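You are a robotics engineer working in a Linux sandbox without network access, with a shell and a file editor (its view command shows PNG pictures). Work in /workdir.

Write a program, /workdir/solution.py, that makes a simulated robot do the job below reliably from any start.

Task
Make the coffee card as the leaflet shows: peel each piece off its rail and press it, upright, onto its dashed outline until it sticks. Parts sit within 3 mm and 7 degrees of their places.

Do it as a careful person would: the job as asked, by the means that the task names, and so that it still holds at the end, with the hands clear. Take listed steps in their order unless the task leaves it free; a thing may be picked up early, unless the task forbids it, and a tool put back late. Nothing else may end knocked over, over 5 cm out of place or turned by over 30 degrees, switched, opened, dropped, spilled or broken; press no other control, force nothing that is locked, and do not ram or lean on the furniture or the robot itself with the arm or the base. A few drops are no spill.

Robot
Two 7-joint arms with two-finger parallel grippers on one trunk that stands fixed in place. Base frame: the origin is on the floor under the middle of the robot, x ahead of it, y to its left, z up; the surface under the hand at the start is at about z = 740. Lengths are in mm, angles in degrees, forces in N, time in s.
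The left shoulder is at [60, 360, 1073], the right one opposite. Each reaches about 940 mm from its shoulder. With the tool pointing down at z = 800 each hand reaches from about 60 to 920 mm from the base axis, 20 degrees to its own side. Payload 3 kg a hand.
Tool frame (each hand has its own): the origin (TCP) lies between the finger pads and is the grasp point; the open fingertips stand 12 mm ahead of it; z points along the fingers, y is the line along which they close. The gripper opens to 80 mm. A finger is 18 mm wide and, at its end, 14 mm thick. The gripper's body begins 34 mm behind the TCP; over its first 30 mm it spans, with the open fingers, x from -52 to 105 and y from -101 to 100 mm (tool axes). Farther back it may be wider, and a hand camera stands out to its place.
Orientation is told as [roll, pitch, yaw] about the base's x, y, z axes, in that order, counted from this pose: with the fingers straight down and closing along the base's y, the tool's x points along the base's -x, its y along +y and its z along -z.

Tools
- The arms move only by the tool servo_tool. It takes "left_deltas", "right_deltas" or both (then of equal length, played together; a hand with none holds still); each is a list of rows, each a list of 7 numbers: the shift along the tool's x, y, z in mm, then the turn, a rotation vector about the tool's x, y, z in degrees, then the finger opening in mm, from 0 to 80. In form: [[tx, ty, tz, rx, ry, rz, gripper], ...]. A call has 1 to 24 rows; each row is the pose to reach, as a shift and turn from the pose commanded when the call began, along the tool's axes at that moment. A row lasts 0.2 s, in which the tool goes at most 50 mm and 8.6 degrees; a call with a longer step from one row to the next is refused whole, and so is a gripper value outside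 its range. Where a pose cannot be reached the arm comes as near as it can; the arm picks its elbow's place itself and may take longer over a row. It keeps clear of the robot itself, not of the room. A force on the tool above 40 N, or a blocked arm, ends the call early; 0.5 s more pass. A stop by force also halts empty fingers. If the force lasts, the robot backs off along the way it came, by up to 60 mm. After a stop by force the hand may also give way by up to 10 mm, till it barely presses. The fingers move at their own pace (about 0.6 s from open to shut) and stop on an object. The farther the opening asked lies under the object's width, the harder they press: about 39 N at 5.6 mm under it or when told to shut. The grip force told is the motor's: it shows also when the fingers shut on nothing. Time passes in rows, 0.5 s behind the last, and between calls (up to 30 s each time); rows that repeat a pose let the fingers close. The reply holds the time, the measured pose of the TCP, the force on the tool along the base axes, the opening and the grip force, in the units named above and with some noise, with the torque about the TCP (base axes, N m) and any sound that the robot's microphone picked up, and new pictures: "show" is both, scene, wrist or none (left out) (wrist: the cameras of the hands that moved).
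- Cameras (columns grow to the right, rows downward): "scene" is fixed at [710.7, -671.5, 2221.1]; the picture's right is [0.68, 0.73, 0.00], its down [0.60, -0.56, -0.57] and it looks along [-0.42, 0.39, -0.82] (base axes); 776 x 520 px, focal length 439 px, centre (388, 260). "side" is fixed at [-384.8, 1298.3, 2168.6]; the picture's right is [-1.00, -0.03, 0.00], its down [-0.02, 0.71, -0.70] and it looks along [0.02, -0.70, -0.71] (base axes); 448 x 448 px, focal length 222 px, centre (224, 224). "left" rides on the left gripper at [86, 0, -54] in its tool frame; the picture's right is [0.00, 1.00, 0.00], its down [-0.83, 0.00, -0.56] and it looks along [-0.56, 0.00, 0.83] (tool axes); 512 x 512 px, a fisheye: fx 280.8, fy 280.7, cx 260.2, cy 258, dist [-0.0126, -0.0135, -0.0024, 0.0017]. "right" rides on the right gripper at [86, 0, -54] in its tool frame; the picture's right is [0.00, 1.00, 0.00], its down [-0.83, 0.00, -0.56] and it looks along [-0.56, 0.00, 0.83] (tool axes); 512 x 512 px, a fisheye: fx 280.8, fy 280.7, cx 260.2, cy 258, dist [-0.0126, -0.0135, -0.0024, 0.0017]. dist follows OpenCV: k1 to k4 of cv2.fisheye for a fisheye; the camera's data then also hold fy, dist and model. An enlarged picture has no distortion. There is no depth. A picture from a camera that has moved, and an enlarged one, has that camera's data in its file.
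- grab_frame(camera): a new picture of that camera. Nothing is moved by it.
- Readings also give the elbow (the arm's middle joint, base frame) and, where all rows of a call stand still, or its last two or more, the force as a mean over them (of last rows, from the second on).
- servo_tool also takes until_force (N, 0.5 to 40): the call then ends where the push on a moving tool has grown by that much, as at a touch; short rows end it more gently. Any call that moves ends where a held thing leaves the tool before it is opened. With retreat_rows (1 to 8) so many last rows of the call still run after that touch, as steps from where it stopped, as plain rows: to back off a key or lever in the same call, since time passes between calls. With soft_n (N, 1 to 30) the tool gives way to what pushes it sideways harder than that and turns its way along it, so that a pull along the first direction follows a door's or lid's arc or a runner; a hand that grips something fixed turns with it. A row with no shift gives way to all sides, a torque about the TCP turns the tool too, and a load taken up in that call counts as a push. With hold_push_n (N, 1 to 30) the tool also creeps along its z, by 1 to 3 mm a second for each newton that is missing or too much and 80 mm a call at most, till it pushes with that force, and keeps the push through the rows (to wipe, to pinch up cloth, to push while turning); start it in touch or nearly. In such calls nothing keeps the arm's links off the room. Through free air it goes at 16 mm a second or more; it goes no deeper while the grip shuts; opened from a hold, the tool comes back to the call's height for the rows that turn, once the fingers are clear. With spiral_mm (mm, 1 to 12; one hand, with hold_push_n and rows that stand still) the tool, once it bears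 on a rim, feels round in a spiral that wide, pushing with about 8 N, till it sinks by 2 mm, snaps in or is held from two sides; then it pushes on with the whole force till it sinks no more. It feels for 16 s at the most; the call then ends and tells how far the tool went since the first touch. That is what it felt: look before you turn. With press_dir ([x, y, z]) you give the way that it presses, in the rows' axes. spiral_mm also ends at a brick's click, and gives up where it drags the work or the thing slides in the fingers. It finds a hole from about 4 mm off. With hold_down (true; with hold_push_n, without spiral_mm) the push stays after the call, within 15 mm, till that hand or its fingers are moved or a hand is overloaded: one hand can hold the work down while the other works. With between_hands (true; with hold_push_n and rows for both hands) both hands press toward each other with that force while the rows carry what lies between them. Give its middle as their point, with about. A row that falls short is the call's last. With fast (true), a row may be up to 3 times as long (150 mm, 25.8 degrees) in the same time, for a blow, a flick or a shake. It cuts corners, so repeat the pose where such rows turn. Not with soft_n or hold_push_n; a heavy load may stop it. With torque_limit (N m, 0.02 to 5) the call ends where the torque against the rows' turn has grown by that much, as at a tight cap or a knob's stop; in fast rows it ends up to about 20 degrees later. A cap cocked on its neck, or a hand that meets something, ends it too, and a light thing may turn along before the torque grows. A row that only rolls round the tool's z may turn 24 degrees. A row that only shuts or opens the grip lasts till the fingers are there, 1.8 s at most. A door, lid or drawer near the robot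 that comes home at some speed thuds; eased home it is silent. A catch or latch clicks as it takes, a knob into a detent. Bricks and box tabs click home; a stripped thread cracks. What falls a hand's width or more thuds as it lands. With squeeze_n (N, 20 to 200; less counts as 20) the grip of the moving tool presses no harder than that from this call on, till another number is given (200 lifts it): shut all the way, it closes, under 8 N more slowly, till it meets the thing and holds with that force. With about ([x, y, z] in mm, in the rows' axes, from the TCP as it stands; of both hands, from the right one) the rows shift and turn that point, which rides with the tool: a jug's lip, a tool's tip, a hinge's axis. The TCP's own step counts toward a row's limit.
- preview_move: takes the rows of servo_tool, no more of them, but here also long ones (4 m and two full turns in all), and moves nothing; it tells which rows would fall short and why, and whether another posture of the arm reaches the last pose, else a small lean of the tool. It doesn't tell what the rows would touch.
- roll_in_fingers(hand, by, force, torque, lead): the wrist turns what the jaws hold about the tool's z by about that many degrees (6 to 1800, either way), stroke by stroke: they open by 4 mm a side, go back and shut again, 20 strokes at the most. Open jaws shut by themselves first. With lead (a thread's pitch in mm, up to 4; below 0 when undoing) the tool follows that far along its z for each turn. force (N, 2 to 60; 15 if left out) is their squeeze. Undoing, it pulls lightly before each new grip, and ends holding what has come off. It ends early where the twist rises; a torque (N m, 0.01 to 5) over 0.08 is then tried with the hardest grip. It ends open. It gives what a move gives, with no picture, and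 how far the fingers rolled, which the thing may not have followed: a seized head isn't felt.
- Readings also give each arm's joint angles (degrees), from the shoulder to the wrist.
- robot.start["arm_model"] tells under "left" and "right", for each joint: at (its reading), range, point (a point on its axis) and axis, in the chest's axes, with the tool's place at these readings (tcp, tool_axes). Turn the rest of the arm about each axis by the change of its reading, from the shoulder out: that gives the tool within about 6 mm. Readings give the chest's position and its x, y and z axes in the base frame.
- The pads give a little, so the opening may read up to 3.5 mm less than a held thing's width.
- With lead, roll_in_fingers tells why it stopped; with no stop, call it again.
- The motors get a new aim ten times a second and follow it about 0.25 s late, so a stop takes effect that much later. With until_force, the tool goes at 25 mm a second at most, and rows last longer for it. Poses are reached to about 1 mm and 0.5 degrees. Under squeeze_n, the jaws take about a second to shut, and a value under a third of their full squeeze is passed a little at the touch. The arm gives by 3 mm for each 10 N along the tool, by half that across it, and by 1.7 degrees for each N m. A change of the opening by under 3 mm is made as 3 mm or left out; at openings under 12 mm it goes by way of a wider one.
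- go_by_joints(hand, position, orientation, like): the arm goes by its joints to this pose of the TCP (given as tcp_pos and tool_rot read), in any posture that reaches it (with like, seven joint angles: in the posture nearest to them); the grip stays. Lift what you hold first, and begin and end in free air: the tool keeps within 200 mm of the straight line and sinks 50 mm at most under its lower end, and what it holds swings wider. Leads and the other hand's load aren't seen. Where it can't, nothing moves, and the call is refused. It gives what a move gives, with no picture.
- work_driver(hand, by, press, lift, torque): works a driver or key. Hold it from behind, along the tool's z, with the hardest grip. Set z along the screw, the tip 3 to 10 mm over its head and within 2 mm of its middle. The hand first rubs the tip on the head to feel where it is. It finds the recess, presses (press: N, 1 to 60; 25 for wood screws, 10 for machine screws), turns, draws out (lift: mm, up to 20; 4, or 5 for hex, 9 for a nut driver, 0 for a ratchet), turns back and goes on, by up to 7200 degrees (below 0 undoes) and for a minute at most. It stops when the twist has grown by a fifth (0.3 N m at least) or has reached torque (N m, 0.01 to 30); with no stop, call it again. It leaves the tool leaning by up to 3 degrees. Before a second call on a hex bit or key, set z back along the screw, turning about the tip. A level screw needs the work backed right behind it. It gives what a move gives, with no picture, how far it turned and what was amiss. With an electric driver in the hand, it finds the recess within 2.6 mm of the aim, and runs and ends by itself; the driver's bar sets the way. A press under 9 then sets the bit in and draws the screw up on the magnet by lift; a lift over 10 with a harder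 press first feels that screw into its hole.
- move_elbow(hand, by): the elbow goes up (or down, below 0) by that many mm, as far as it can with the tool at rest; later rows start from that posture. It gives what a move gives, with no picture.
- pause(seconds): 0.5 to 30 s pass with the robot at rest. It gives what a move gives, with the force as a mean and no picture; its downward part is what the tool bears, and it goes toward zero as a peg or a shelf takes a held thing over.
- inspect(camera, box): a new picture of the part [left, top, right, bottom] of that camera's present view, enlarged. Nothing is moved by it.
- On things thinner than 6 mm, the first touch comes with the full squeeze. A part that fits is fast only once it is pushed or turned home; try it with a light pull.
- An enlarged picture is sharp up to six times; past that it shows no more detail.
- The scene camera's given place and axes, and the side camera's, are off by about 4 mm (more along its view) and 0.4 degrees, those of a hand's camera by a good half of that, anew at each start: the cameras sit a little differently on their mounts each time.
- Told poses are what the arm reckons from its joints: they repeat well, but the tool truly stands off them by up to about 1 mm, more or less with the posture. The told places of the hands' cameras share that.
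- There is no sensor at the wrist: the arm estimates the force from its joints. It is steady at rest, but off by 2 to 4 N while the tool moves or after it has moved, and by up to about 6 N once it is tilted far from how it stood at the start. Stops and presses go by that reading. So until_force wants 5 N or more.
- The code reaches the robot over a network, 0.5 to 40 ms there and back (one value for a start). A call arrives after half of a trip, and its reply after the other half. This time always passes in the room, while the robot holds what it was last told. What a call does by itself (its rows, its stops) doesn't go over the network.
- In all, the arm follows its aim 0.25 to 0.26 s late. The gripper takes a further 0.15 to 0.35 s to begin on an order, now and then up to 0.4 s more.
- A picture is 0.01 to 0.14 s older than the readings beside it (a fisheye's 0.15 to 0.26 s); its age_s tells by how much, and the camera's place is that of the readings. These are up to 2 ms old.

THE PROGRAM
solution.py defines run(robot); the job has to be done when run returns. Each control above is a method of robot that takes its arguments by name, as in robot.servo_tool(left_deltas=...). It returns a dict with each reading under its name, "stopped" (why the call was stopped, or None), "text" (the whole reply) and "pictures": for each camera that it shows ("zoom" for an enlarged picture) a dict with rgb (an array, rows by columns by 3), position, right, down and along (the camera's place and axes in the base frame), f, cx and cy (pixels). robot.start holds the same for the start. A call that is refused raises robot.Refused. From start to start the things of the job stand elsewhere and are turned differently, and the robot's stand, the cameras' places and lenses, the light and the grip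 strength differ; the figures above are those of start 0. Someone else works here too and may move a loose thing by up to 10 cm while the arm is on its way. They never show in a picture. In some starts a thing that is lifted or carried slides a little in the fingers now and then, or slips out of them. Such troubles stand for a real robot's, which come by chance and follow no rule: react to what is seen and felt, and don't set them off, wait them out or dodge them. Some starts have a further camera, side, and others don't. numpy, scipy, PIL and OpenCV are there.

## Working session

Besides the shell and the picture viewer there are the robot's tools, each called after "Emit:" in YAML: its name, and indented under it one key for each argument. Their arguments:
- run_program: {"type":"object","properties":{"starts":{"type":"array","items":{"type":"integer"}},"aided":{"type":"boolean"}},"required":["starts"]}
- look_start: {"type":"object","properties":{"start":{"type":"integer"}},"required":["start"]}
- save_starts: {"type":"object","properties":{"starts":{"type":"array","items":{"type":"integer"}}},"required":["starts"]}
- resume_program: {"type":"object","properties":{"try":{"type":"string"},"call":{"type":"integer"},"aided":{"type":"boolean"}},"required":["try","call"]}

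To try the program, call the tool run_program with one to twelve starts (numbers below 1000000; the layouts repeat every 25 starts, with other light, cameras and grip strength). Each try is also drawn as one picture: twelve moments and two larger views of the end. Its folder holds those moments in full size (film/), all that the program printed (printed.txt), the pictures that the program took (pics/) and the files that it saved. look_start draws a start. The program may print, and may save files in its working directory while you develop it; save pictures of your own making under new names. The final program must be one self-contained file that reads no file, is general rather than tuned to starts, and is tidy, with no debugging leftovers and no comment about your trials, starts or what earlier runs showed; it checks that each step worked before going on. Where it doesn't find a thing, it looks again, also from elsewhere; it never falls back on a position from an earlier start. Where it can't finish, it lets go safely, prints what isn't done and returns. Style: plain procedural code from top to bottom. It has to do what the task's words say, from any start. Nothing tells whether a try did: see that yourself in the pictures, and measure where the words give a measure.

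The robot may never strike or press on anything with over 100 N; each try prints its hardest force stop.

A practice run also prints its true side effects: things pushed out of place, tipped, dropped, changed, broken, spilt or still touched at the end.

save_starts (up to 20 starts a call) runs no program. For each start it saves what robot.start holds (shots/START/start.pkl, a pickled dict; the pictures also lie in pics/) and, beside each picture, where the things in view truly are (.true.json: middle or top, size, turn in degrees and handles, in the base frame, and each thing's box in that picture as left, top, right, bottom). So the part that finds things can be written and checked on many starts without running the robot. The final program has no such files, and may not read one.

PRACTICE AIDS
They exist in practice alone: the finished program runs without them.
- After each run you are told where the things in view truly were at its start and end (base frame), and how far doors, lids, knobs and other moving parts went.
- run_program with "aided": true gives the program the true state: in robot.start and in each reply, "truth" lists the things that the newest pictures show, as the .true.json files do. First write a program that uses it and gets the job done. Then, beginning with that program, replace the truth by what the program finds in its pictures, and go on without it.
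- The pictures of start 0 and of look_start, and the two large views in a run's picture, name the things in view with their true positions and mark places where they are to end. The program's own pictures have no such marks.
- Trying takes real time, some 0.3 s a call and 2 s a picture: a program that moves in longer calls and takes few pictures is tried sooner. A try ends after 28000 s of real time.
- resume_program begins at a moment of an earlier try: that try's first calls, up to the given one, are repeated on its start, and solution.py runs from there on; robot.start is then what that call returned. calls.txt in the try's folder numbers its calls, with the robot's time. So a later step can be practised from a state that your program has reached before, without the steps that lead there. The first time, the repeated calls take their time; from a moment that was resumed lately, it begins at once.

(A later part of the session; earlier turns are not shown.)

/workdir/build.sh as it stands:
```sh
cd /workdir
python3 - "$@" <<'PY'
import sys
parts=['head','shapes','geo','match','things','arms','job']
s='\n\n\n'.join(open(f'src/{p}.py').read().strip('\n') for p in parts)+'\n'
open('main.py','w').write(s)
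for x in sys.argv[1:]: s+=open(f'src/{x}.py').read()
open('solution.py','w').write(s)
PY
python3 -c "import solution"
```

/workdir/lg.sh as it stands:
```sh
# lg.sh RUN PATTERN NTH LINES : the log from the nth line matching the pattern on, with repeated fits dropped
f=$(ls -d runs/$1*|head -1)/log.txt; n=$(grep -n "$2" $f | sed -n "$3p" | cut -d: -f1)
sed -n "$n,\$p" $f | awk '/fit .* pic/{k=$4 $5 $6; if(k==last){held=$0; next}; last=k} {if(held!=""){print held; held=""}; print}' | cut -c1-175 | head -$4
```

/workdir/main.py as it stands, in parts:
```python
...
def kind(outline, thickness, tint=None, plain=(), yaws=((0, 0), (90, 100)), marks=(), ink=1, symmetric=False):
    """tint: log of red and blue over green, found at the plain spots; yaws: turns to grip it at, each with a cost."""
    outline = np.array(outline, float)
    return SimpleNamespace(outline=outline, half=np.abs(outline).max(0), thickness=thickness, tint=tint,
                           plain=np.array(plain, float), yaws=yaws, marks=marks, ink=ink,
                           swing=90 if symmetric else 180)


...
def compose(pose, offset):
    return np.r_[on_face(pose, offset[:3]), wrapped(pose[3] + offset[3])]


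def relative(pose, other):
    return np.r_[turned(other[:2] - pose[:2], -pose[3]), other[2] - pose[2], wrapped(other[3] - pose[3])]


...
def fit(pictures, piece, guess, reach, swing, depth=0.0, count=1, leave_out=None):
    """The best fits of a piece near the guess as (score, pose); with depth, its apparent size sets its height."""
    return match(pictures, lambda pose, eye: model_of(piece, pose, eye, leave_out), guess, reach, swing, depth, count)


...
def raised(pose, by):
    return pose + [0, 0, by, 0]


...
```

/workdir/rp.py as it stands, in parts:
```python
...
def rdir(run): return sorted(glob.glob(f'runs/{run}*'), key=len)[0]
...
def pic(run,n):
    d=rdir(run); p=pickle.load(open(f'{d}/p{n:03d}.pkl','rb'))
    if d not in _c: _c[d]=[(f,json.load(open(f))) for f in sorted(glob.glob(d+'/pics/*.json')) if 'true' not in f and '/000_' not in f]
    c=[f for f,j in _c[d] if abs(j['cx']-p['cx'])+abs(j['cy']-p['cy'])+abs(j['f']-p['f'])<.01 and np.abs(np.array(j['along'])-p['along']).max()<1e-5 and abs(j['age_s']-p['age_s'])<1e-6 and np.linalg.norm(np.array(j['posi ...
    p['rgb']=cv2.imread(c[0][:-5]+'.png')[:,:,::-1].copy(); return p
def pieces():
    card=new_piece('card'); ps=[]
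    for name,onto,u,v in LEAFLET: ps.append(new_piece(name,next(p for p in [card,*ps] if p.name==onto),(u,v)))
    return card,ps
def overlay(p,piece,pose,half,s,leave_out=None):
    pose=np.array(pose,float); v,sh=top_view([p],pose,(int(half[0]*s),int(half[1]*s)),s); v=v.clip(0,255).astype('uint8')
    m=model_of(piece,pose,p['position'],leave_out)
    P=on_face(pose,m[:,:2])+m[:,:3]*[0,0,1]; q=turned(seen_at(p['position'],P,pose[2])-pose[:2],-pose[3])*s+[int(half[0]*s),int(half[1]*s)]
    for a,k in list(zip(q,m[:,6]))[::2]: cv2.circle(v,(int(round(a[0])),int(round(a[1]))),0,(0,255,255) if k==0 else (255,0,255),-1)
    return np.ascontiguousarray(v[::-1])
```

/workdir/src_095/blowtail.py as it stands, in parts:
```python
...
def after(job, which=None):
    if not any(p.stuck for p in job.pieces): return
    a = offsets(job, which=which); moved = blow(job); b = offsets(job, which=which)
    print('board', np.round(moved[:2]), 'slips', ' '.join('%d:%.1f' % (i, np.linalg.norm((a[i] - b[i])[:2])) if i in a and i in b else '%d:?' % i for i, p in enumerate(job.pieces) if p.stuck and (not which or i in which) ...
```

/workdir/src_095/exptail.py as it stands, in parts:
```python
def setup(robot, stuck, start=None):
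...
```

```bash
cd /workdir && cat > src/exp7.py <<'E'


def run(robot):
    job = setup(robot, NSTUCK)
    for _ in range(WAIT): robot.pause(seconds=30)
    after(job, (7, 8))
NSTUCK = 11
WAIT = 12
E
sh build.sh devtail blowtail setup exp7; for t in 864.6 874.9 900.9 915.9 928.1 937.9 954.6; do grep " $t s" runs/095_start7/calls.txt | tail -1; done
```

```text
683 864.6 s servo_tool
692 874.9 s inspect
715 900.9 s servo_tool
729 915.9 s inspect
739 928.1 s servo_tool
748 937.9 s inspect
763 954.6 s servo_tool
```

Emit:
resume_program:
  try: "095_start7"
  call: 729

```text
start 7: the program ran to its end; ended at 1336 s after 54 calls; force stops 0; side effects: none; picture: runs/100_start7/film.png
truly, at the start (base frame, mm): tan ribbed panel middle [730.0, 385.0, 760.0], turned -90.0 degrees; white lower panel middle [635.0, 385.0, 760.0], turned -90.0 degrees; red cup cutout middle [645.0, -65.0, 761.0], turned -90.0 degrees; steam cutout middle [730.0, -65.0, 761.0], turned -90.0 degrees; teal cup cutout middle [645.0, -120.0, 761.0], turned -90.0 degrees; steam cutout middle [730.0, -120.0, 761.0], turned -90.0 degrees; yellow cup cutout middle [645.0, -10.0, 761.0], turned -90.0 degrees; steam cutout middle [730.0, -10.0, 761.0], turned -90.0 degrees; oval coffee label middle [820.0, 430.0, 761.0], turned -90.0 degrees; pink greeting banner middle [820.0, 340.0, 761.0], turned -90.0 degrees; large brown card middle [730.0, 160.0, 751.0], turned -90.0 degrees; green project board middle [730.0, 160.0, 749.0], turned -90.0 degrees
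truly, at the end (base frame, mm): tan ribbed panel middle [758.0, 125.0, 753.0], turned -90.0 degrees; white lower panel middle [697.0, 124.0, 753.0], turned -90.0 degrees; red cup cutout middle [703.0, 190.0, 755.0], turned -90.0 degrees; steam cutout middle [750.0, 98.0, 755.0], turned -90.0 degrees; small heart cutout middle [702.0, 98.0, 758.0], turned -90.0 degrees; teal cup cutout middle [703.0, 97.0, 755.0], turned -90.0 degrees; steam cutout middle [750.0, 61.0, 755.0], turned -90.0 degrees; small heart cutout middle [704.0, 192.0, 758.0], turned -91.0 degrees; yellow cup cutout middle [703.0, 60.0, 755.0], turned -90.0 degrees; steam cutout middle [750.0, 194.0, 755.0], turned -90.0 degrees; small heart cutout middle [808.0, -46.0, 761.0], turned -90.0 degrees; oval coffee label middle [703.0, 143.0, 755.0], turned -90.0 degrees; pink greeting banner middle [771.0, 145.0, 755.0], turned -90.0 degrees; large brown card middle [728.0, 125.0, 751.0], turned -90.0 degrees; green project board middle [728.0, 124.0, 749.0], turned -90.0 degrees; coffee card leaflet middle [1008.0, 125.0, 873.0], turned -91.0 degrees
board [ -2. -36.] slips 7:3.4 8:0.1
```

```bash
cd /workdir && tail -8 solution.py && ls runs | tail -3
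```

```text
def run(robot):
    job = setup(robot, NSTUCK)
    for _ in range(WAIT): robot.pause(seconds=30)
    after(job, (7, 8))
NSTUCK = 11
WAIT = 12
098_start7
099_start7
100_start7
```

Emit:
resume_program:
  try: "095_start7"
  call: 671

```text
start 7: the program ran to its end; ended at 1266 s after 54 calls; force stops 0; side effects: none; picture: runs/101_start7/film.png
truly, at the start (base frame, mm): tan ribbed panel middle [730.0, 385.0, 760.0], turned -90.0 degrees; white lower panel middle [635.0, 385.0, 760.0], turned -90.0 degrees; red cup cutout middle [645.0, -65.0, 761.0], turned -90.0 degrees; steam cutout middle [730.0, -65.0, 761.0], turned -90.0 degrees; teal cup cutout middle [645.0, -120.0, 761.0], turned -90.0 degrees; steam cutout middle [730.0, -120.0, 761.0], turned -90.0 degrees; yellow cup cutout middle [645.0, -10.0, 761.0], turned -90.0 degrees; steam cutout middle [730.0, -10.0, 761.0], turned -90.0 degrees; oval coffee label middle [820.0, 430.0, 761.0], turned -90.0 degrees; pink greeting banner middle [820.0, 340.0, 761.0], turned -90.0 degrees; large brown card middle [730.0, 160.0, 751.0], turned -90.0 degrees; green project board middle [730.0, 160.0, 749.0], turned -90.0 degrees
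truly, at the end (base frame, mm): tan ribbed panel middle [758.0, 126.0, 753.0], turned -90.0 degrees; white lower panel middle [696.0, 125.0, 753.0], turned -90.0 degrees; red cup cutout middle [703.0, 191.0, 755.0], turned -90.0 degrees; steam cutout middle [749.0, 98.0, 755.0], turned -90.0 degrees; small heart cutout middle [808.0, -100.0, 761.0], turned -90.0 degrees; teal cup cutout middle [702.0, 98.0, 755.0], turned -90.0 degrees; steam cutout middle [749.0, 62.0, 755.0], turned -90.0 degrees; small heart cutout middle [703.0, 192.0, 758.0], turned -91.0 degrees; yellow cup cutout middle [702.0, 60.0, 755.0], turned -90.0 degrees; steam cutout middle [749.0, 192.0, 755.0], turned -90.0 degrees; small heart cutout middle [808.0, -45.0, 761.0], turned -90.0 degrees; oval coffee label middle [702.0, 144.0, 755.0], turned -90.0 degrees; pink greeting banner middle [770.0, 145.0, 755.0], turned -90.0 degrees; large brown card middle [727.0, 125.0, 751.0], turned -90.0 degrees; green project board middle [728.0, 125.0, 749.0], turned -90.0 degrees; coffee card leaflet middle [1008.0, 125.0, 873.0], turned -91.0 degrees
board [ -1. -36.] slips 7:0.0 8:0.1
```

```bash
cd /workdir && sed -i 's/^WAIT = 12/WAIT = 0/' src/exp7.py && sh build.sh devtail blowtail setup exp7
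```

```text
(no output)
```

Emit:
resume_program:
  try: "095_start7"
  call: 692

```text
start 7: the program ran to its end; ended at 929 s after 42 calls; force stops 0; side effects: none; picture: runs/102_start7/film.png
truly, at the start (base frame, mm): tan ribbed panel middle [730.0, 385.0, 760.0], turned -90.0 degrees; white lower panel middle [635.0, 385.0, 760.0], turned -90.0 degrees; red cup cutout middle [645.0, -65.0, 761.0], turned -90.0 degrees; steam cutout middle [730.0, -65.0, 761.0], turned -90.0 degrees; teal cup cutout middle [645.0, -120.0, 761.0], turned -90.0 degrees; steam cutout middle [730.0, -120.0, 761.0], turned -90.0 degrees; yellow cup cutout middle [645.0, -10.0, 761.0], turned -90.0 degrees; steam cutout middle [730.0, -10.0, 761.0], turned -90.0 degrees; oval coffee label middle [820.0, 430.0, 761.0], turned -90.0 degrees; pink greeting banner middle [820.0, 340.0, 761.0], turned -90.0 degrees; large brown card middle [730.0, 160.0, 751.0], turned -90.0 degrees; green project board middle [730.0, 160.0, 749.0], turned -90.0 degrees
truly, at the end (base frame, mm): tan ribbed panel middle [759.0, 125.0, 753.0], turned -90.0 degrees; white lower panel middle [697.0, 124.0, 753.0], turned -90.0 degrees; red cup cutout middle [704.0, 190.0, 755.0], turned -90.0 degrees; steam cutout middle [751.0, 97.0, 755.0], turned -90.0 degrees; small heart cutout middle [702.0, 102.0, 758.0], turned -90.0 degrees; teal cup cutout middle [703.0, 97.0, 755.0], turned -90.0 degrees; steam cutout middle [750.0, 61.0, 755.0], turned -89.0 degrees; small heart cutout middle [704.0, 191.0, 758.0], turned -91.0 degrees; yellow cup cutout middle [704.0, 59.0, 755.0], turned -90.0 degrees; steam cutout middle [750.0, 191.0, 755.0], turned -90.0 degrees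; small heart cutout middle [809.0, -46.0, 761.0], turned -90.0 degrees; oval coffee label middle [703.0, 143.0, 755.0], turned -90.0 degrees; pink greeting banner middle [771.0, 144.0, 755.0], turned -90.0 degrees; large brown card middle [728.0, 124.0, 751.0], turned -90.0 degrees; green project board middle [729.0, 124.0, 749.0], turned -90.0 degrees; coffee card leaflet middle [1008.0, 125.0, 873.0], turned -91.0 degrees
board [  1. -37.] slips 7:0.1 8:0.2
```

Emit:
resume_program:
  try: "095_start7"
  call: 705

```text
start 7: the program ran to its end; ended at 947 s after 43 calls; force stops 0; side effects: none; picture: runs/103_start7/film.png
truly, at the start (base frame, mm): tan ribbed panel middle [730.0, 385.0, 760.0], turned -90.0 degrees; white lower panel middle [635.0, 385.0, 760.0], turned -90.0 degrees; red cup cutout middle [645.0, -65.0, 761.0], turned -90.0 degrees; steam cutout middle [730.0, -65.0, 761.0], turned -90.0 degrees; teal cup cutout middle [645.0, -120.0, 761.0], turned -90.0 degrees; steam cutout middle [730.0, -120.0, 761.0], turned -90.0 degrees; yellow cup cutout middle [645.0, -10.0, 761.0], turned -90.0 degrees; steam cutout middle [730.0, -10.0, 761.0], turned -90.0 degrees; oval coffee label middle [820.0, 430.0, 761.0], turned -90.0 degrees; pink greeting banner middle [820.0, 340.0, 761.0], turned -90.0 degrees; large brown card middle [730.0, 160.0, 751.0], turned -90.0 degrees; green project board middle [730.0, 160.0, 749.0], turned -90.0 degrees
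truly, at the end (base frame, mm): tan ribbed panel middle [758.0, 126.0, 753.0], turned -90.0 degrees; white lower panel middle [697.0, 125.0, 753.0], turned -90.0 degrees; red cup cutout middle [703.0, 191.0, 755.0], turned -90.0 degrees; steam cutout middle [750.0, 99.0, 755.0], turned -90.0 degrees; small heart cutout middle [702.0, 100.0, 758.0], turned -90.0 degrees; teal cup cutout middle [703.0, 98.0, 755.0], turned -90.0 degrees; steam cutout middle [750.0, 62.0, 755.0], turned -89.0 degrees; small heart cutout middle [703.0, 193.0, 758.0], turned -91.0 degrees; yellow cup cutout middle [703.0, 61.0, 755.0], turned -90.0 degrees; steam cutout middle [749.0, 192.0, 755.0], turned -90.0 degrees; small heart cutout middle [809.0, -45.0, 761.0], turned -90.0 degrees; oval coffee label middle [703.0, 144.0, 755.0], turned -90.0 degrees; pink greeting banner middle [771.0, 146.0, 755.0], turned -90.0 degrees; large brown card middle [728.0, 126.0, 751.0], turned -90.0 degrees; green project board middle [728.0, 125.0, 749.0], turned -90.0 degrees; coffee card leaflet middle [1008.0, 125.0, 873.0], turned -91.0 degrees
board [ -1. -35.] slips 7:0.0 8:0.1
```

```bash
cd /workdir && sed -n '692,729p' runs/095_start7/calls.txt | awk '{printf "%s:%s ", $1, $2}'; cat src/bondtail.py | head -60; cat src/exp6.py src/exp4.py
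```

```text
692:874.9 693:876.6 694:877.4 695:879.2 696:880.5 697:881.4 698:882.7 699:883.6 700:885.0 701:885.9 702:887.2 703:888.1 704:889.4 705:890.4 706:891.7 707:892.6 708:893.9 709:894.8 710:896.1 711:897.0 712:898.4 713:899.3 714:900.2 715:900.9 716:902.5 717:903.8 718:904.7 719:906.0 720:906.9 721:908.2 722:909.2 723:910.5 724:911.4 725:912.7 726:913.6 727:914.6 728:915.9 729:915.9 

def _overview(job):
    job.opening['left'] = 80.0
    if not hasattr(job, 'ov'): job.ov = np.array([job.card_pose[0] - 45, job.card_pose[1], job.mat + 150, 0]); job.ovpose = pose_on_card(job, job.card)
    travel(job, 'left', job.ov, 0.0); play(job, 'left', np.zeros((2, 6)))
    return take_picture(job, 'left', corners(job.ovpose, job.card.kind.half + 18))


def _mask(job, piece, shape, scale, half):
    def poly(p, grow):
        pts = sampled(p.kind.outline, -grow)[0] if p.kind.half.min() < 25 else np.array(rectangle(*p.kind.half + grow))
        q = relative(job.ovpose, pose_on_card(job, p))
        m = np.zeros(shape, np.uint8); cv2.fillPoly(m, [np.rint(on_face(q, pts)[:, :2] * scale + half).astype(np.int32)], 1); return m > 0
    if piece is None:
        return poly(job.card, 16) & ~poly(job.card, 3)
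    m = poly(piece, 1.0 if piece.parent is None else 0.7)
    for c in piece.children: m &= ~poly(c, 2.5 if piece.parent is not None and piece.kind.half.min() > 25 else 1.5 if piece.parent is not None else 2.5)
    if piece.parent is None:
        u, v = np.meshgrid(*(np.arange(-h, h + 1) / scale for h in half)); m &= (np.abs(u) < 68) | (np.abs(v) < 42)
    return m


def _shift(job, a, b, piece):
    scale, half = 4, np.array([440, 340])
    pose = at_height(job.ovpose, pose_on_card(job, piece)[2] if piece else job.mat)
    (A, sa), (B, sb) = (top_view([p], pose, half, scale) for p in (a, b))
    A, B = (np.log(X + 20) for X in (A, B))
    m = _mask(job, piece, A.shape[:2], scale, half) & cv2.erode((sa & sb).astype(np.uint8), np.ones((15, 15))).astype(bool)
    B = B + np.median((A - B)[m], 0)
    d = np.zeros(2); U, V = np.meshgrid(np.arange(A.shape[1], dtype=np.float32), np.arange(A.shape[0], dtype=np.float32))
    for s in (4, 2, 1.2):
        As, Bs = (cv2.GaussianBlur(X, (0, 0), s) for X in (A, B))
        gv, gu = np.gradient(As, axis=(0, 1)); G = np.c_[gu[m].ravel(), gv[m].ravel()]
        for _ in range(8):
            W = cv2.remap(Bs, U + np.float32(d[0]), V + np.float32(d[1]), cv2.INTER_LINEAR)
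            d -= np.linalg.lstsq(G, (W - As)[m].ravel(), rcond=None)[0]
    return d / scale


def nudge(job, piece, sign):
    pose = pose_on_card(job, piece); axis = piece.kind.across[0]
    cost, hand, yaw, lean = min(w for w in ways_to_hold(job, [pose], axis) if w[1] == 'left') if any(w[1] == 'left' and w[3] == 0 for w in ways_to_hold(job, [pose], axis)) else min(ways_to_hold(job, [pose], axis))
    k = 1 if axis == 'v' else 0
    width = 2 * piece.kind.half[k]
    hover(job, hand, pose, yaw, lean, width); _cp(job, piece, hand)
    if piece.offset is None: piece.offset = piece.slot.copy()
    pose = pose_on_card(job, piece)
    g = compose(pose, np.array([0, 0, 0, yaw])); along = turned(np.eye(2)[k] * sign, pose[3])
    move(job, hand, raised(g, 10), step=10.); move(job, hand, raised(g, 2), step=4.); touch_down(job, hand, g[2] - 8)
    g = at_height(g, hand_pose(job, hand)[2] + 1.0); move(job, hand, g, step=2.); out = []
    for d in [2.0] + list(np.arange(2.6, 5.6, 0.3)):
        move(job, hand, g + np.r_[along * d, 0, 0], step=0.5, rest=2)
        f = -np.array(job.reading[hand + '_ft_force'][:2]) @ along; at = (hand_pose(job, hand) - g)[:2] @ along
        out.append((at, f))
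        if at > 3.9 or f - out[0][1] > 2.0: break
    move(job, hand, g + np.r_[along, 0, 0], step=1., rest=1); lift_clear(job, hand)
    return k, out[-1][0], max(f for _, f in out) - out[0][1]




def run(robot):
    job = setup(robot, 10)
    for hand, ang, yaw, lean in (('right', 25, 0, 10), ('right', 25, 90, 15), ('right', 25, 0, 0), ('left', -26, 0, 5)):
        out = []
        for d in (790, 798, 802, 805, 808, 811, 814, 818):
            xy = job.shoulder[hand][:2] + turned([d, 0], ang) + turned([WRIST * np.sin(np.radians(lean)), 0], yaw)
            g = np.r_[xy, 770, yaw]
            if d == 790: travel(job, hand, raised(g, 15), lean)
            move(job, hand, g, step=4., rest=3)
            e = hand_pose(job, hand) - g
            out.append('%d:%s %s' % (d, np.round(e, 1).tolist(), job.reading[hand + '_tool_rot'][1]) + ('!' if job.reading['stopped'] else ''))
        print(hand, yaw, lean, job.shoulder[hand], *out, job.reading[hand + '_joint angles'])


def run(robot):
    job = setup(robot, 13)
    offsets(job, which=[10, 11, 12])
    for piece in reversed(job.pieces):
        if piece.children: firm_up(job, piece, 'left')
    after(job)
```

Emit:
resume_program:
  try: "095_start7"
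  call: 715

```text
start 7: the program ran to its end; ended at 956 s after 43 calls; force stops 0; side effects: none; picture: runs/104_start7/film.png
truly, at the start (base frame, mm): tan ribbed panel middle [730.0, 385.0, 760.0], turned -90.0 degrees; white lower panel middle [635.0, 385.0, 760.0], turned -90.0 degrees; red cup cutout middle [645.0, -65.0, 761.0], turned -90.0 degrees; steam cutout middle [730.0, -65.0, 761.0], turned -90.0 degrees; teal cup cutout middle [645.0, -120.0, 761.0], turned -90.0 degrees; steam cutout middle [730.0, -120.0, 761.0], turned -90.0 degrees; yellow cup cutout middle [645.0, -10.0, 761.0], turned -90.0 degrees; steam cutout middle [730.0, -10.0, 761.0], turned -90.0 degrees; oval coffee label middle [820.0, 430.0, 761.0], turned -90.0 degrees; pink greeting banner middle [820.0, 340.0, 761.0], turned -90.0 degrees; large brown card middle [730.0, 160.0, 751.0], turned -90.0 degrees; green project board middle [730.0, 160.0, 749.0], turned -90.0 degrees
truly, at the end (base frame, mm): tan ribbed panel middle [758.0, 125.0, 753.0], turned -90.0 degrees; white lower panel middle [697.0, 124.0, 753.0], turned -90.0 degrees; red cup cutout middle [703.0, 190.0, 755.0], turned -90.0 degrees; steam cutout middle [750.0, 97.0, 755.0], turned -90.0 degrees; small heart cutout middle [702.0, 98.0, 758.0], turned -90.0 degrees; teal cup cutout middle [703.0, 97.0, 755.0], turned -90.0 degrees; steam cutout middle [750.0, 61.0, 755.0], turned -89.0 degrees; small heart cutout middle [703.0, 191.0, 758.0], turned -91.0 degrees; yellow cup cutout middle [703.0, 59.0, 755.0], turned -90.0 degrees; steam cutout middle [749.0, 196.0, 755.0], turned -89.0 degrees; small heart cutout middle [809.0, -46.0, 761.0], turned -90.0 degrees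; oval coffee label middle [703.0, 143.0, 755.0], turned -90.0 degrees; pink greeting banner middle [771.0, 144.0, 755.0], turned -90.0 degrees; large brown card middle [728.0, 124.0, 751.0], turned -90.0 degrees; green project board middle [728.0, 124.0, 749.0], turned -90.0 degrees; coffee card leaflet middle [1008.0, 125.0, 873.0], turned -91.0 degrees
board [ -0. -36.] slips 7:4.9 8:0.1
```

Emit:
resume_program:
  try: "095_start7"
  call: 711

```text
start 7: the program ran to its end; ended at 952 s after 43 calls; force stops 0; side effects: none; picture: runs/105_start7/film.png
truly, at the start (base frame, mm): tan ribbed panel middle [730.0, 385.0, 760.0], turned -90.0 degrees; white lower panel middle [635.0, 385.0, 760.0], turned -90.0 degrees; red cup cutout middle [645.0, -65.0, 761.0], turned -90.0 degrees; steam cutout middle [730.0, -65.0, 761.0], turned -90.0 degrees; teal cup cutout middle [645.0, -120.0, 761.0], turned -90.0 degrees; steam cutout middle [730.0, -120.0, 761.0], turned -90.0 degrees; yellow cup cutout middle [645.0, -10.0, 761.0], turned -90.0 degrees; steam cutout middle [730.0, -10.0, 761.0], turned -90.0 degrees; oval coffee label middle [820.0, 430.0, 761.0], turned -90.0 degrees; pink greeting banner middle [820.0, 340.0, 761.0], turned -90.0 degrees; large brown card middle [730.0, 160.0, 751.0], turned -90.0 degrees; green project board middle [730.0, 160.0, 749.0], turned -90.0 degrees
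truly, at the end (base frame, mm): tan ribbed panel middle [758.0, 125.0, 753.0], turned -90.0 degrees; white lower panel middle [697.0, 124.0, 753.0], turned -90.0 degrees; red cup cutout middle [703.0, 190.0, 755.0], turned -90.0 degrees; steam cutout middle [750.0, 97.0, 755.0], turned -90.0 degrees; small heart cutout middle [702.0, 98.0, 758.0], turned -90.0 degrees; teal cup cutout middle [703.0, 97.0, 755.0], turned -90.0 degrees; steam cutout middle [750.0, 61.0, 755.0], turned -89.0 degrees; small heart cutout middle [703.0, 191.0, 758.0], turned -91.0 degrees; yellow cup cutout middle [703.0, 59.0, 755.0], turned -90.0 degrees; steam cutout middle [749.0, 195.0, 755.0], turned -90.0 degrees; small heart cutout middle [809.0, -46.0, 761.0], turned -90.0 degrees; oval coffee label middle [703.0, 143.0, 755.0], turned -90.0 degrees; pink greeting banner middle [771.0, 145.0, 755.0], turned -90.0 degrees; large brown card middle [728.0, 124.0, 751.0], turned -90.0 degrees; green project board middle [728.0, 124.0, 749.0], turned -90.0 degrees; coffee card leaflet middle [1008.0, 125.0, 873.0], turned -91.0 degrees
board [ -1. -37.] slips 7:3.8 8:0.1
```

```bash
cd /workdir && sh lg.sh 095_start34 "line_up \.\.\." 2 44 | grep -v "\.\.\.\|choose\|^tan" | sed 's/guess.*//' | cut -c1-150; echo; sh lg.sh 095_start34 "slide \.\.\." 6 12 | cut -c1-130
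```

```text
 147.9          l 12 [677.8, 109.8, 779.7, -89.8] err [0.5, 0.2, -0.1, -0.2] F [-2.4, -0.3, -0.5] gap 55.2 18.0  
 147.9     fit tan panel pic 14 [0.83] [676.64, 109.99, 782.3, -89.78] dz 0.0 
 147.9     fit tan panel pic 14 [0.84, 0.49, 0.49] [676.64, 109.99, 782.3, -89.78] dz 0.0 
 147.9     held tan panel pic 14 shift [-0.27, -1.23, 0.0, 0.12] now [-0.23, -1.16, 2.6, 0.02]
 147.9     fit card pic 14 [0.76] [676.89, 111.11, 752.2, -89.69] dz 0.0 
 147.9     fit card pic 14 [0.86, 0.76, 0.71] [676.92, 104.58, 752.2, -89.7] dz 0.0 
 147.9   line_up => [-0.23, -1.16, 2.6, 0.02] 
 151.6          l 5 [708.3, 104.6, 768.4, -89.7] err [-0.3, 0.0, -0.4, 0.0] F [0.6, 0.2, -0.4] gap 55.2 18.0  
 153.1          l 5 [708.7, 104.6, 757.9, -89.7] err [0.1, 0.0, -0.4, 0.0] F [-0.7, 0.3, -2.0] gap 55.2 18.2  
 153.1     fit tan panel pic 15 [0.62] [707.74, 104.81, 760.5, -89.88] dz 0.0 
 153.1     fit tan panel pic 15 [0.62, 0.48, 0.44] [707.73, 104.81, 760.5, -89.87] dz 0.0 
 153.1     held tan panel pic 15 shift [-0.02, 0.2, 0.0, -0.2] now [-0.26, -0.96, 2.6, -0.18]
 155.3          l 3 [708.4, 104.6, 755.2, -89.7] err [-0.2, 0.0, 0.4, 0.0] F [0.2, 0.5, -0.4] gap 55.2 17.9  
 155.3   lay_down => True 
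 156.4          l 2 [708.4, 104.6, 755.2, -89.7] err [-0.2, 0.0, 0.4, 0.0] F [0.3, 0.6, -0.3] gap 62.0 0.1  
 158.2          l 6 [708.7, 104.4, 784.9, -89.7] err [0.1, -0.2, 0.7, 0.0] F [0.6, -0.2, -0.4] gap 62.0 0.0  
 158.2     fit card pic 16 [0.64] [676.84, 104.53, 752.2, -89.83] dz 0.0 
 158.2     fit card pic 16 [0.89, 0.58, 0.56] [676.89, 109.61, 752.2, -89.77] dz 0.0 
 158.2     fit tan panel pic 16 [0.9] [707.45, 105.24, 754.2, -89.74] dz 0.0 
 158.2   check_place => True 4.5,0.0,0.0
 158.2   ERR tan_panel left -90 0 arm 0.05 -0.2 held 0.46 0.24 parent -4.99 0.0 total -4.49 0.04 turn 0.03 dz 0.4
 160.9          l 4 [707.8, 104.9, 783.8, -89.7] err [0.3, -0.4, -0.4, 0.0] F [0.4, 1.1, -0.2] gap 62.0 0.2  
 164.0          l 13 [707.6, 105.2, 779.6, 0.2] err [0.2, -0.1, 0.4, -0.1] F [-1.4, 0.2, -1.3] gap 80.0 0.0  
 165.3          l 4 [707.4, 105.5, 759.6, 0.1] err [-0.0, 0.2, -0.6, -0.2] F [-1.5, 0.2, 0.0] gap 80.0 0.1  
 167.8          l 10 [707.2, 105.6, 753.6, 0.1] err [-0.2, 0.3, 5.4, -0.2] F [0.3, 0.9, -1.0] gap 80.0 0.0 stopped in row 10 (left hand): TOUCH 
 168.7          l 2 [707.9, 105.2, 753.6, 0.2] err [0.6, -0.2, 7.0, -0.1] F [-5.2, 3.2, 12.0] gap 80.0 0.0  
 170.8          l 8 [708.0, 105.4, 753.6, 0.1] err [1.1, -4.6, 7.0, -0.2] F [-1.9, -4.3, 10.3] gap 80.0 0.0  
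 172.9          l 8 [708.1, 109.2, 753.5, 0.4] err [1.8, -5.1, 6.9, -0.0] F [1.0, -6.2, 11.5] gap 79.4 0.1  
 174.2          l 4 [707.9, 109.7, 753.5, 0.3] err [2.3, -5.2, 6.9, 0.1] F [2.6, -7.7, 10.7] gap 79.7 0.0  
 175.3          l 3 [707.8, 110.0, 753.4, 0.3] err [2.7, -5.0, 6.8, 0.1] F [2.4, -7.8, 10.8] gap 79.7 0.0  
 177.2          l 7 [708.3, 110.2, 759.0, 0.4] err [0.5, 0.3, -0.4, 0.1] F [-1.3, 2.3, -1.1] gap 80.0 0.0  
 178.5          l 4 [708.1, 109.8, 781.0, 0.4] err [0.2, -0.2, -0.2, 0.1] F [0.6, -0.1, -0.4] gap 62.0 0.1  
 182.0          l 15 [707.2, 104.9, 784.5, -89.8] err [-0.3, -0.3, 0.3, -0.1] F [0.2, 1.2, 0.1] gap 62.0 0.3  
 182.0   slide => True SLIDE
 182.0     fit card pic 17 [0.89] [677.77, 113.09, 752.2, -89.64] dz 0.0 
 182.0     fit card pic 17 [0.89, 0.59, 0.57] [677.76, 113.09, 752.2, -89.64] dz 0.0 

 280.4   slide ...
 283.5          l 13 [709.2, 124.4, 779.6, 0.6] err [-0.3, 0.0, 0.4, 0.0] F [0.7, 1.8, -0.9] gap 80.0 0.1  
 284.8          l 4 [709.2, 124.5, 760.3, 0.5] err [-0.3, 0.1, 0.1, -0.1] F [-1.1, 0.4, -1.0] gap 80.0 0.0  
 287.0          l 11 [709.8, 124.3, 753.9, 0.5] err [0.4, -0.1, 5.7, -0.1] F [-0.4, 2.1, 0.3] gap 80.0 0.0 stopped in row 9 (left 
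 287.9          l 2 [710.0, 124.1, 753.6, 0.4] err [0.4, -0.3, 6.7, -0.2] F [-3.2, 2.0, 12.4] gap 79.4 0.0  
 290.2          l 9 [710.0, 124.3, 753.6, 0.4] err [0.9, -5.0, 6.7, -0.3] F [-0.6, -6.5, 11.2] gap 79.4 0.1  
 292.4          l 8 [709.8, 129.8, 753.5, 0.8] err [1.2, -4.1, 6.6, 0.0] F [-0.1, -5.1, 11.2] gap 79.7 0.1  
 293.7          l 4 [709.8, 129.8, 753.5, 0.8] err [1.5, -3.2, 6.6, 0.3] F [-0.2, -5.1, 11.2] gap 79.7 0.1  
 295.0          l 4 [709.9, 129.9, 753.5, 0.5] err [1.9, -2.2, 6.6, 0.3] F [0.3, -3.4, 11.7] gap 79.7 0.0  
 296.9          l 7 [709.2, 129.8, 759.8, 0.4] err [-0.7, -0.1, 0.3, -0.1] F [-1.0, 0.5, -0.9] gap 80.0 0.0  
 298.2          l 4 [709.4, 129.4, 780.5, 0.4] err [-0.3, -0.5, -0.7, -0.1] F [1.5, 0.3, -0.6] gap 62.0 0.1  
 301.7          l 15 [709.4, 124.1, 784.1, -89.3] err [-0.2, -0.3, -0.1, 0.1] F [-1.4, 0.4, -0.2] gap 62.0 0.1  
```

```bash
cd /workdir && grep "fit card pic 1[1-6]" runs/095_start34/log.txt | cut -c1-150 && cat > t47.py <<'E'
from rp import *
p=pic('095_start34',14); card,ps=pieces()
ps[0].stuck=True; ps[0].offset=ps[0].slot+[-0.1,0.1,0,-0.1]
a=cv2.resize(cv2.rotate(p['rgb'],cv2.ROTATE_180),(560,560),interpolation=cv2.INTER_AREA)
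p['blind']=[]
b=overlay(p,card,[676.9,109.6,752.2,-89.75],(110,70),4)
cv2.imwrite('my/a.png',np.hstack([a,b[:560]])[:,:,::-1])
E
python3 t47.py
```

```text
  56.4     fit card pic 11 [0.9] [677.74, 109.52, 752.1, -89.81] dz 0.0 guess [677.78, 109.5, 752.1, -89.84] t 0.4
  56.4     fit card pic 11 [0.9, 0.7, 0.65] [677.74, 109.52, 752.1, -89.81] dz 0.0 guess [677.78, 109.5, 752.1, -89.84] t 0.6
 128.3     fit card pic 12 [0.9] [677.35, 109.55, 752.1, -89.74] dz 0.0 guess [677.74, 109.52, 752.1, -89.81] t 0.3
 128.3     fit card pic 12 [0.9, 0.68, 0.62] [677.35, 109.55, 752.1, -89.74] dz 0.0 guess [677.74, 109.52, 752.1, -89.81] t 0.5
 147.9     fit card pic 14 [0.76] [676.89, 111.11, 752.2, -89.69] dz 0.0 guess [677.35, 109.55, 752.2, -89.74] t 0.4
 147.9     fit card pic 14 [0.86, 0.76, 0.71] [676.92, 104.58, 752.2, -89.7] dz 0.0 guess [677.35, 109.55, 752.2, -89.74] t 0.7
 158.2     fit card pic 16 [0.64] [676.84, 104.53, 752.2, -89.83] dz 0.0 guess [676.92, 104.58, 752.2, -89.7] t 0.3
 158.2     fit card pic 16 [0.89, 0.58, 0.56] [676.89, 109.61, 752.2, -89.77] dz 0.0 guess [676.92, 104.58, 752.2, -89.7] t 0.5
1172.9     fit card pic 110 [0.83] [673.33, 93.9, 752.1, -89.69] dz 0.0 guess [672.78, 94.47, 752.1, -89.6] t 0.4
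1172.9     fit card pic 110 [0.83, 0.83, 0.36] [673.32, 93.9, 752.1, -89.69] dz 0.0 guess [672.78, 94.47, 752.1, -89.6] t 0.8
```

View /workdir/my/a.png

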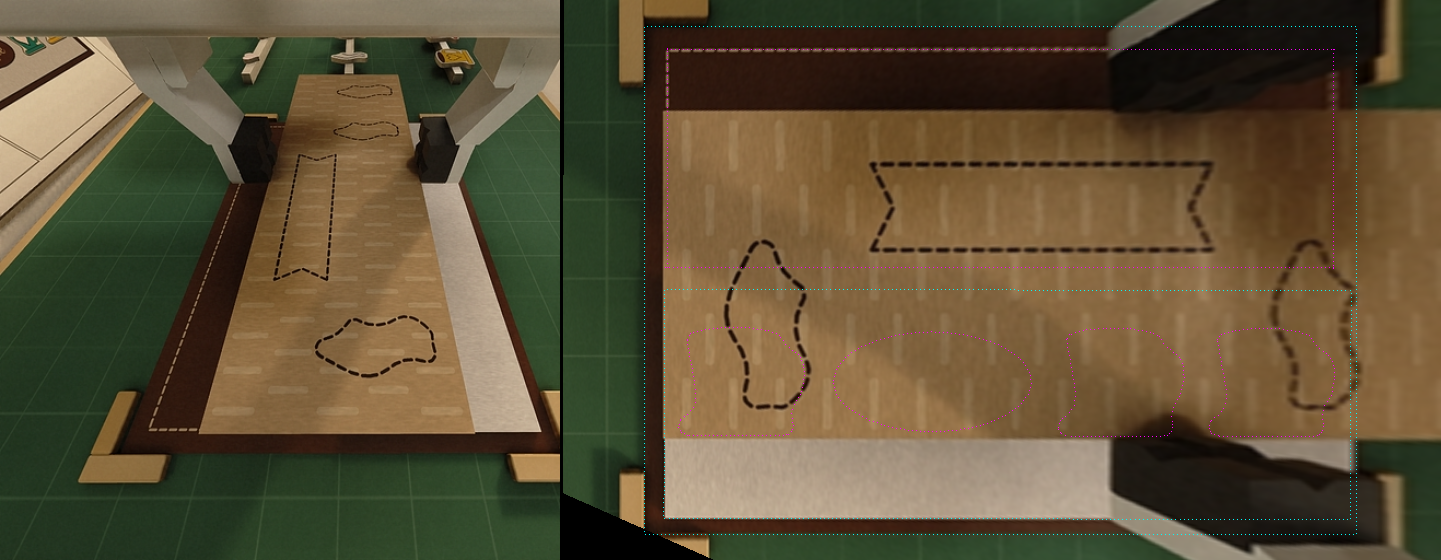

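```bash
cd /workdir && grep -H " ERR " runs/0[6-9]*/log.txt | awk '{n[$4]++; if (sqrt($15*$15+$16*$16)>1.2) print $1,$4,$5,$6,$7,"parent",$15,$16,"total",$18,$19}; END{for(k in n) printf "%s:%d ",k,n[k]}' | sed 's/runs.//; s/.log.txt://' | cut -c1-200; echo; grep -H " ERR " runs/0[7-9]*/log.txt | awk '{if (sqrt($12*$12+$13*$13)>1.9) print $1,$4,$5,$6,$7,"held",$12,$13,"total",$18,$19}' | sed 's/runs.//; s/.log.txt://'
```

```text
070_start36 tan_panel right -89 0 parent 0.13 -8.67 total 1.19 -4.89
094_start27 steam right 1 0 parent -0.58 1.38 total -0.89 1.53
095_start34 tan_panel left -90 0 parent -4.99 0.0 total -4.49 0.04
left:24 banner:35 yellow_cup:37 teal_cup:36 steam:99 right:49 oval:37 white_panel:41 heart:61 tan_panel:44 red_cup:36 

070_start36 tan_panel right -89 0 held 0.85 3.63 total 1.19 -4.89
090_start37 heart left -89 0 held 3.2 0.17 total 3.66 0.19
094_start29 heart left -96 0 held 2.37 -0.86 total 2.08 -0.97
```

```bash
cd /workdir && cat > t48.py <<'E'
from rp import *
import re,sys
def load(run,k):
    L=open(rdir(run)+'/log.txt').read()
    m=list(re.finditer(r'fit (?:tan|white) panel pic (\d+) \[[^\]]*\] (\[[^\]]*\]).*\n.*held .*\n.*fit card pic \d+ .* guess (\[[^\]]*\])',L))[k]
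    p=pic(run,int(m[1])); h=np.array(eval(m[2])); g=np.array(eval(m[3]))
    card,ps=pieces()
    p['blind']=p['blind'][:3]+[(raised(h,-1.5),-ps[0].kind.half-3,ps[0].kind.half+3)]
    if k: ps[0].stuck=True; ps[0].offset=ps[0].slot.copy()
    return p,card,g,h
if __name__=='__main__':
  for run in sys.argv[1:]:
    for k in (0,1):
        p,card,g,h=load(run,k)
        out=[]
        for du in (-6,-4,-2,0,2,4,5,7):
            s,q=fit([p],card,compose(g,np.array([du,0,0,0.])),0.5,1)[0]; out.append('%.1f:%.2f'%(relative(g,q)[0],s))
        print(run,k,'held h %.1f'%(h[2]-g[2]),*out)
E
python3 t48.py 095_start34 095_start31 095_start7 094_start25 095_start12 094_start35
```

```text
095_start34 0 held h 28.0 -6.3:0.59 -1.0:0.91 -1.0:0.91 -1.0:0.91 2.4:0.82 4.3:0.84 4.3:0.84 7.6:0.80
095_start34 1 held h 30.1 -6.3:0.71 -1.6:0.76 -1.6:0.76 -0.1:0.93 1.4:0.85 5.0:0.86 5.0:0.86 6.3:0.82
095_start31 0 held h 28.1 -5.5:0.58 -4.3:0.60 -2.0:0.78 0.1:0.75 0.1:0.75 3.9:0.77 4.9:0.76 7.1:0.73
095_start31 1 held h 30.4 -6.4:0.62 -4.0:0.62 -0.3:0.85 -0.3:0.85 1.5:0.79 4.3:0.79 4.1:0.79 6.4:0.77
095_start7 0 held h 28.0 -6.0:0.51 -4.3:0.60 -1.3:0.84 -1.3:0.84 1.5:0.73 4.0:0.78 5.0:0.77 6.5:0.73
095_start7 1 held h 29.8 -5.1:0.66 -5.1:0.66 0.0:0.88 0.0:0.88 1.4:0.80 5.1:0.82 5.1:0.82 6.2:0.78
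094_start25 0 held h 28.4 -3.4:0.29 -3.4:0.29 -3.4:0.29 -0.3:0.07 2.0:0.10 3.0:0.09 5.3:0.05 6.2:0.05
094_start25 1 held h 29.9 -5.1:0.54 -4.4:0.60 0.3:0.82 0.3:0.82 2.0:0.73 5.4:0.75 5.4:0.75 6.5:0.73
095_start12 0 held h 28.1 -5.8:0.58 -0.8:0.84 -0.8:0.84 -0.7:0.83 2.9:0.73 4.6:0.77 5.7:0.76 8.0:0.71
095_start12 1 held h 29.8 -6.8:0.59 -4.6:0.63 -0.4:0.88 -0.4:0.88 1.4:0.80 4.8:0.80 4.8:0.80 6.2:0.78
094_start35 0 held h 28.9 -6.8:0.51 -5.2:0.46 -0.2:0.71 -0.2:0.71 1.9:0.63 3.5:0.64 5.1:0.68 6.1:0.66
094_start35 1 held h 30.8 -5.1:0.55 -5.1:0.55 -0.2:0.78 -0.2:0.78 1.9:0.73 5.1:0.75 5.1:0.75 6.1:0.72
```

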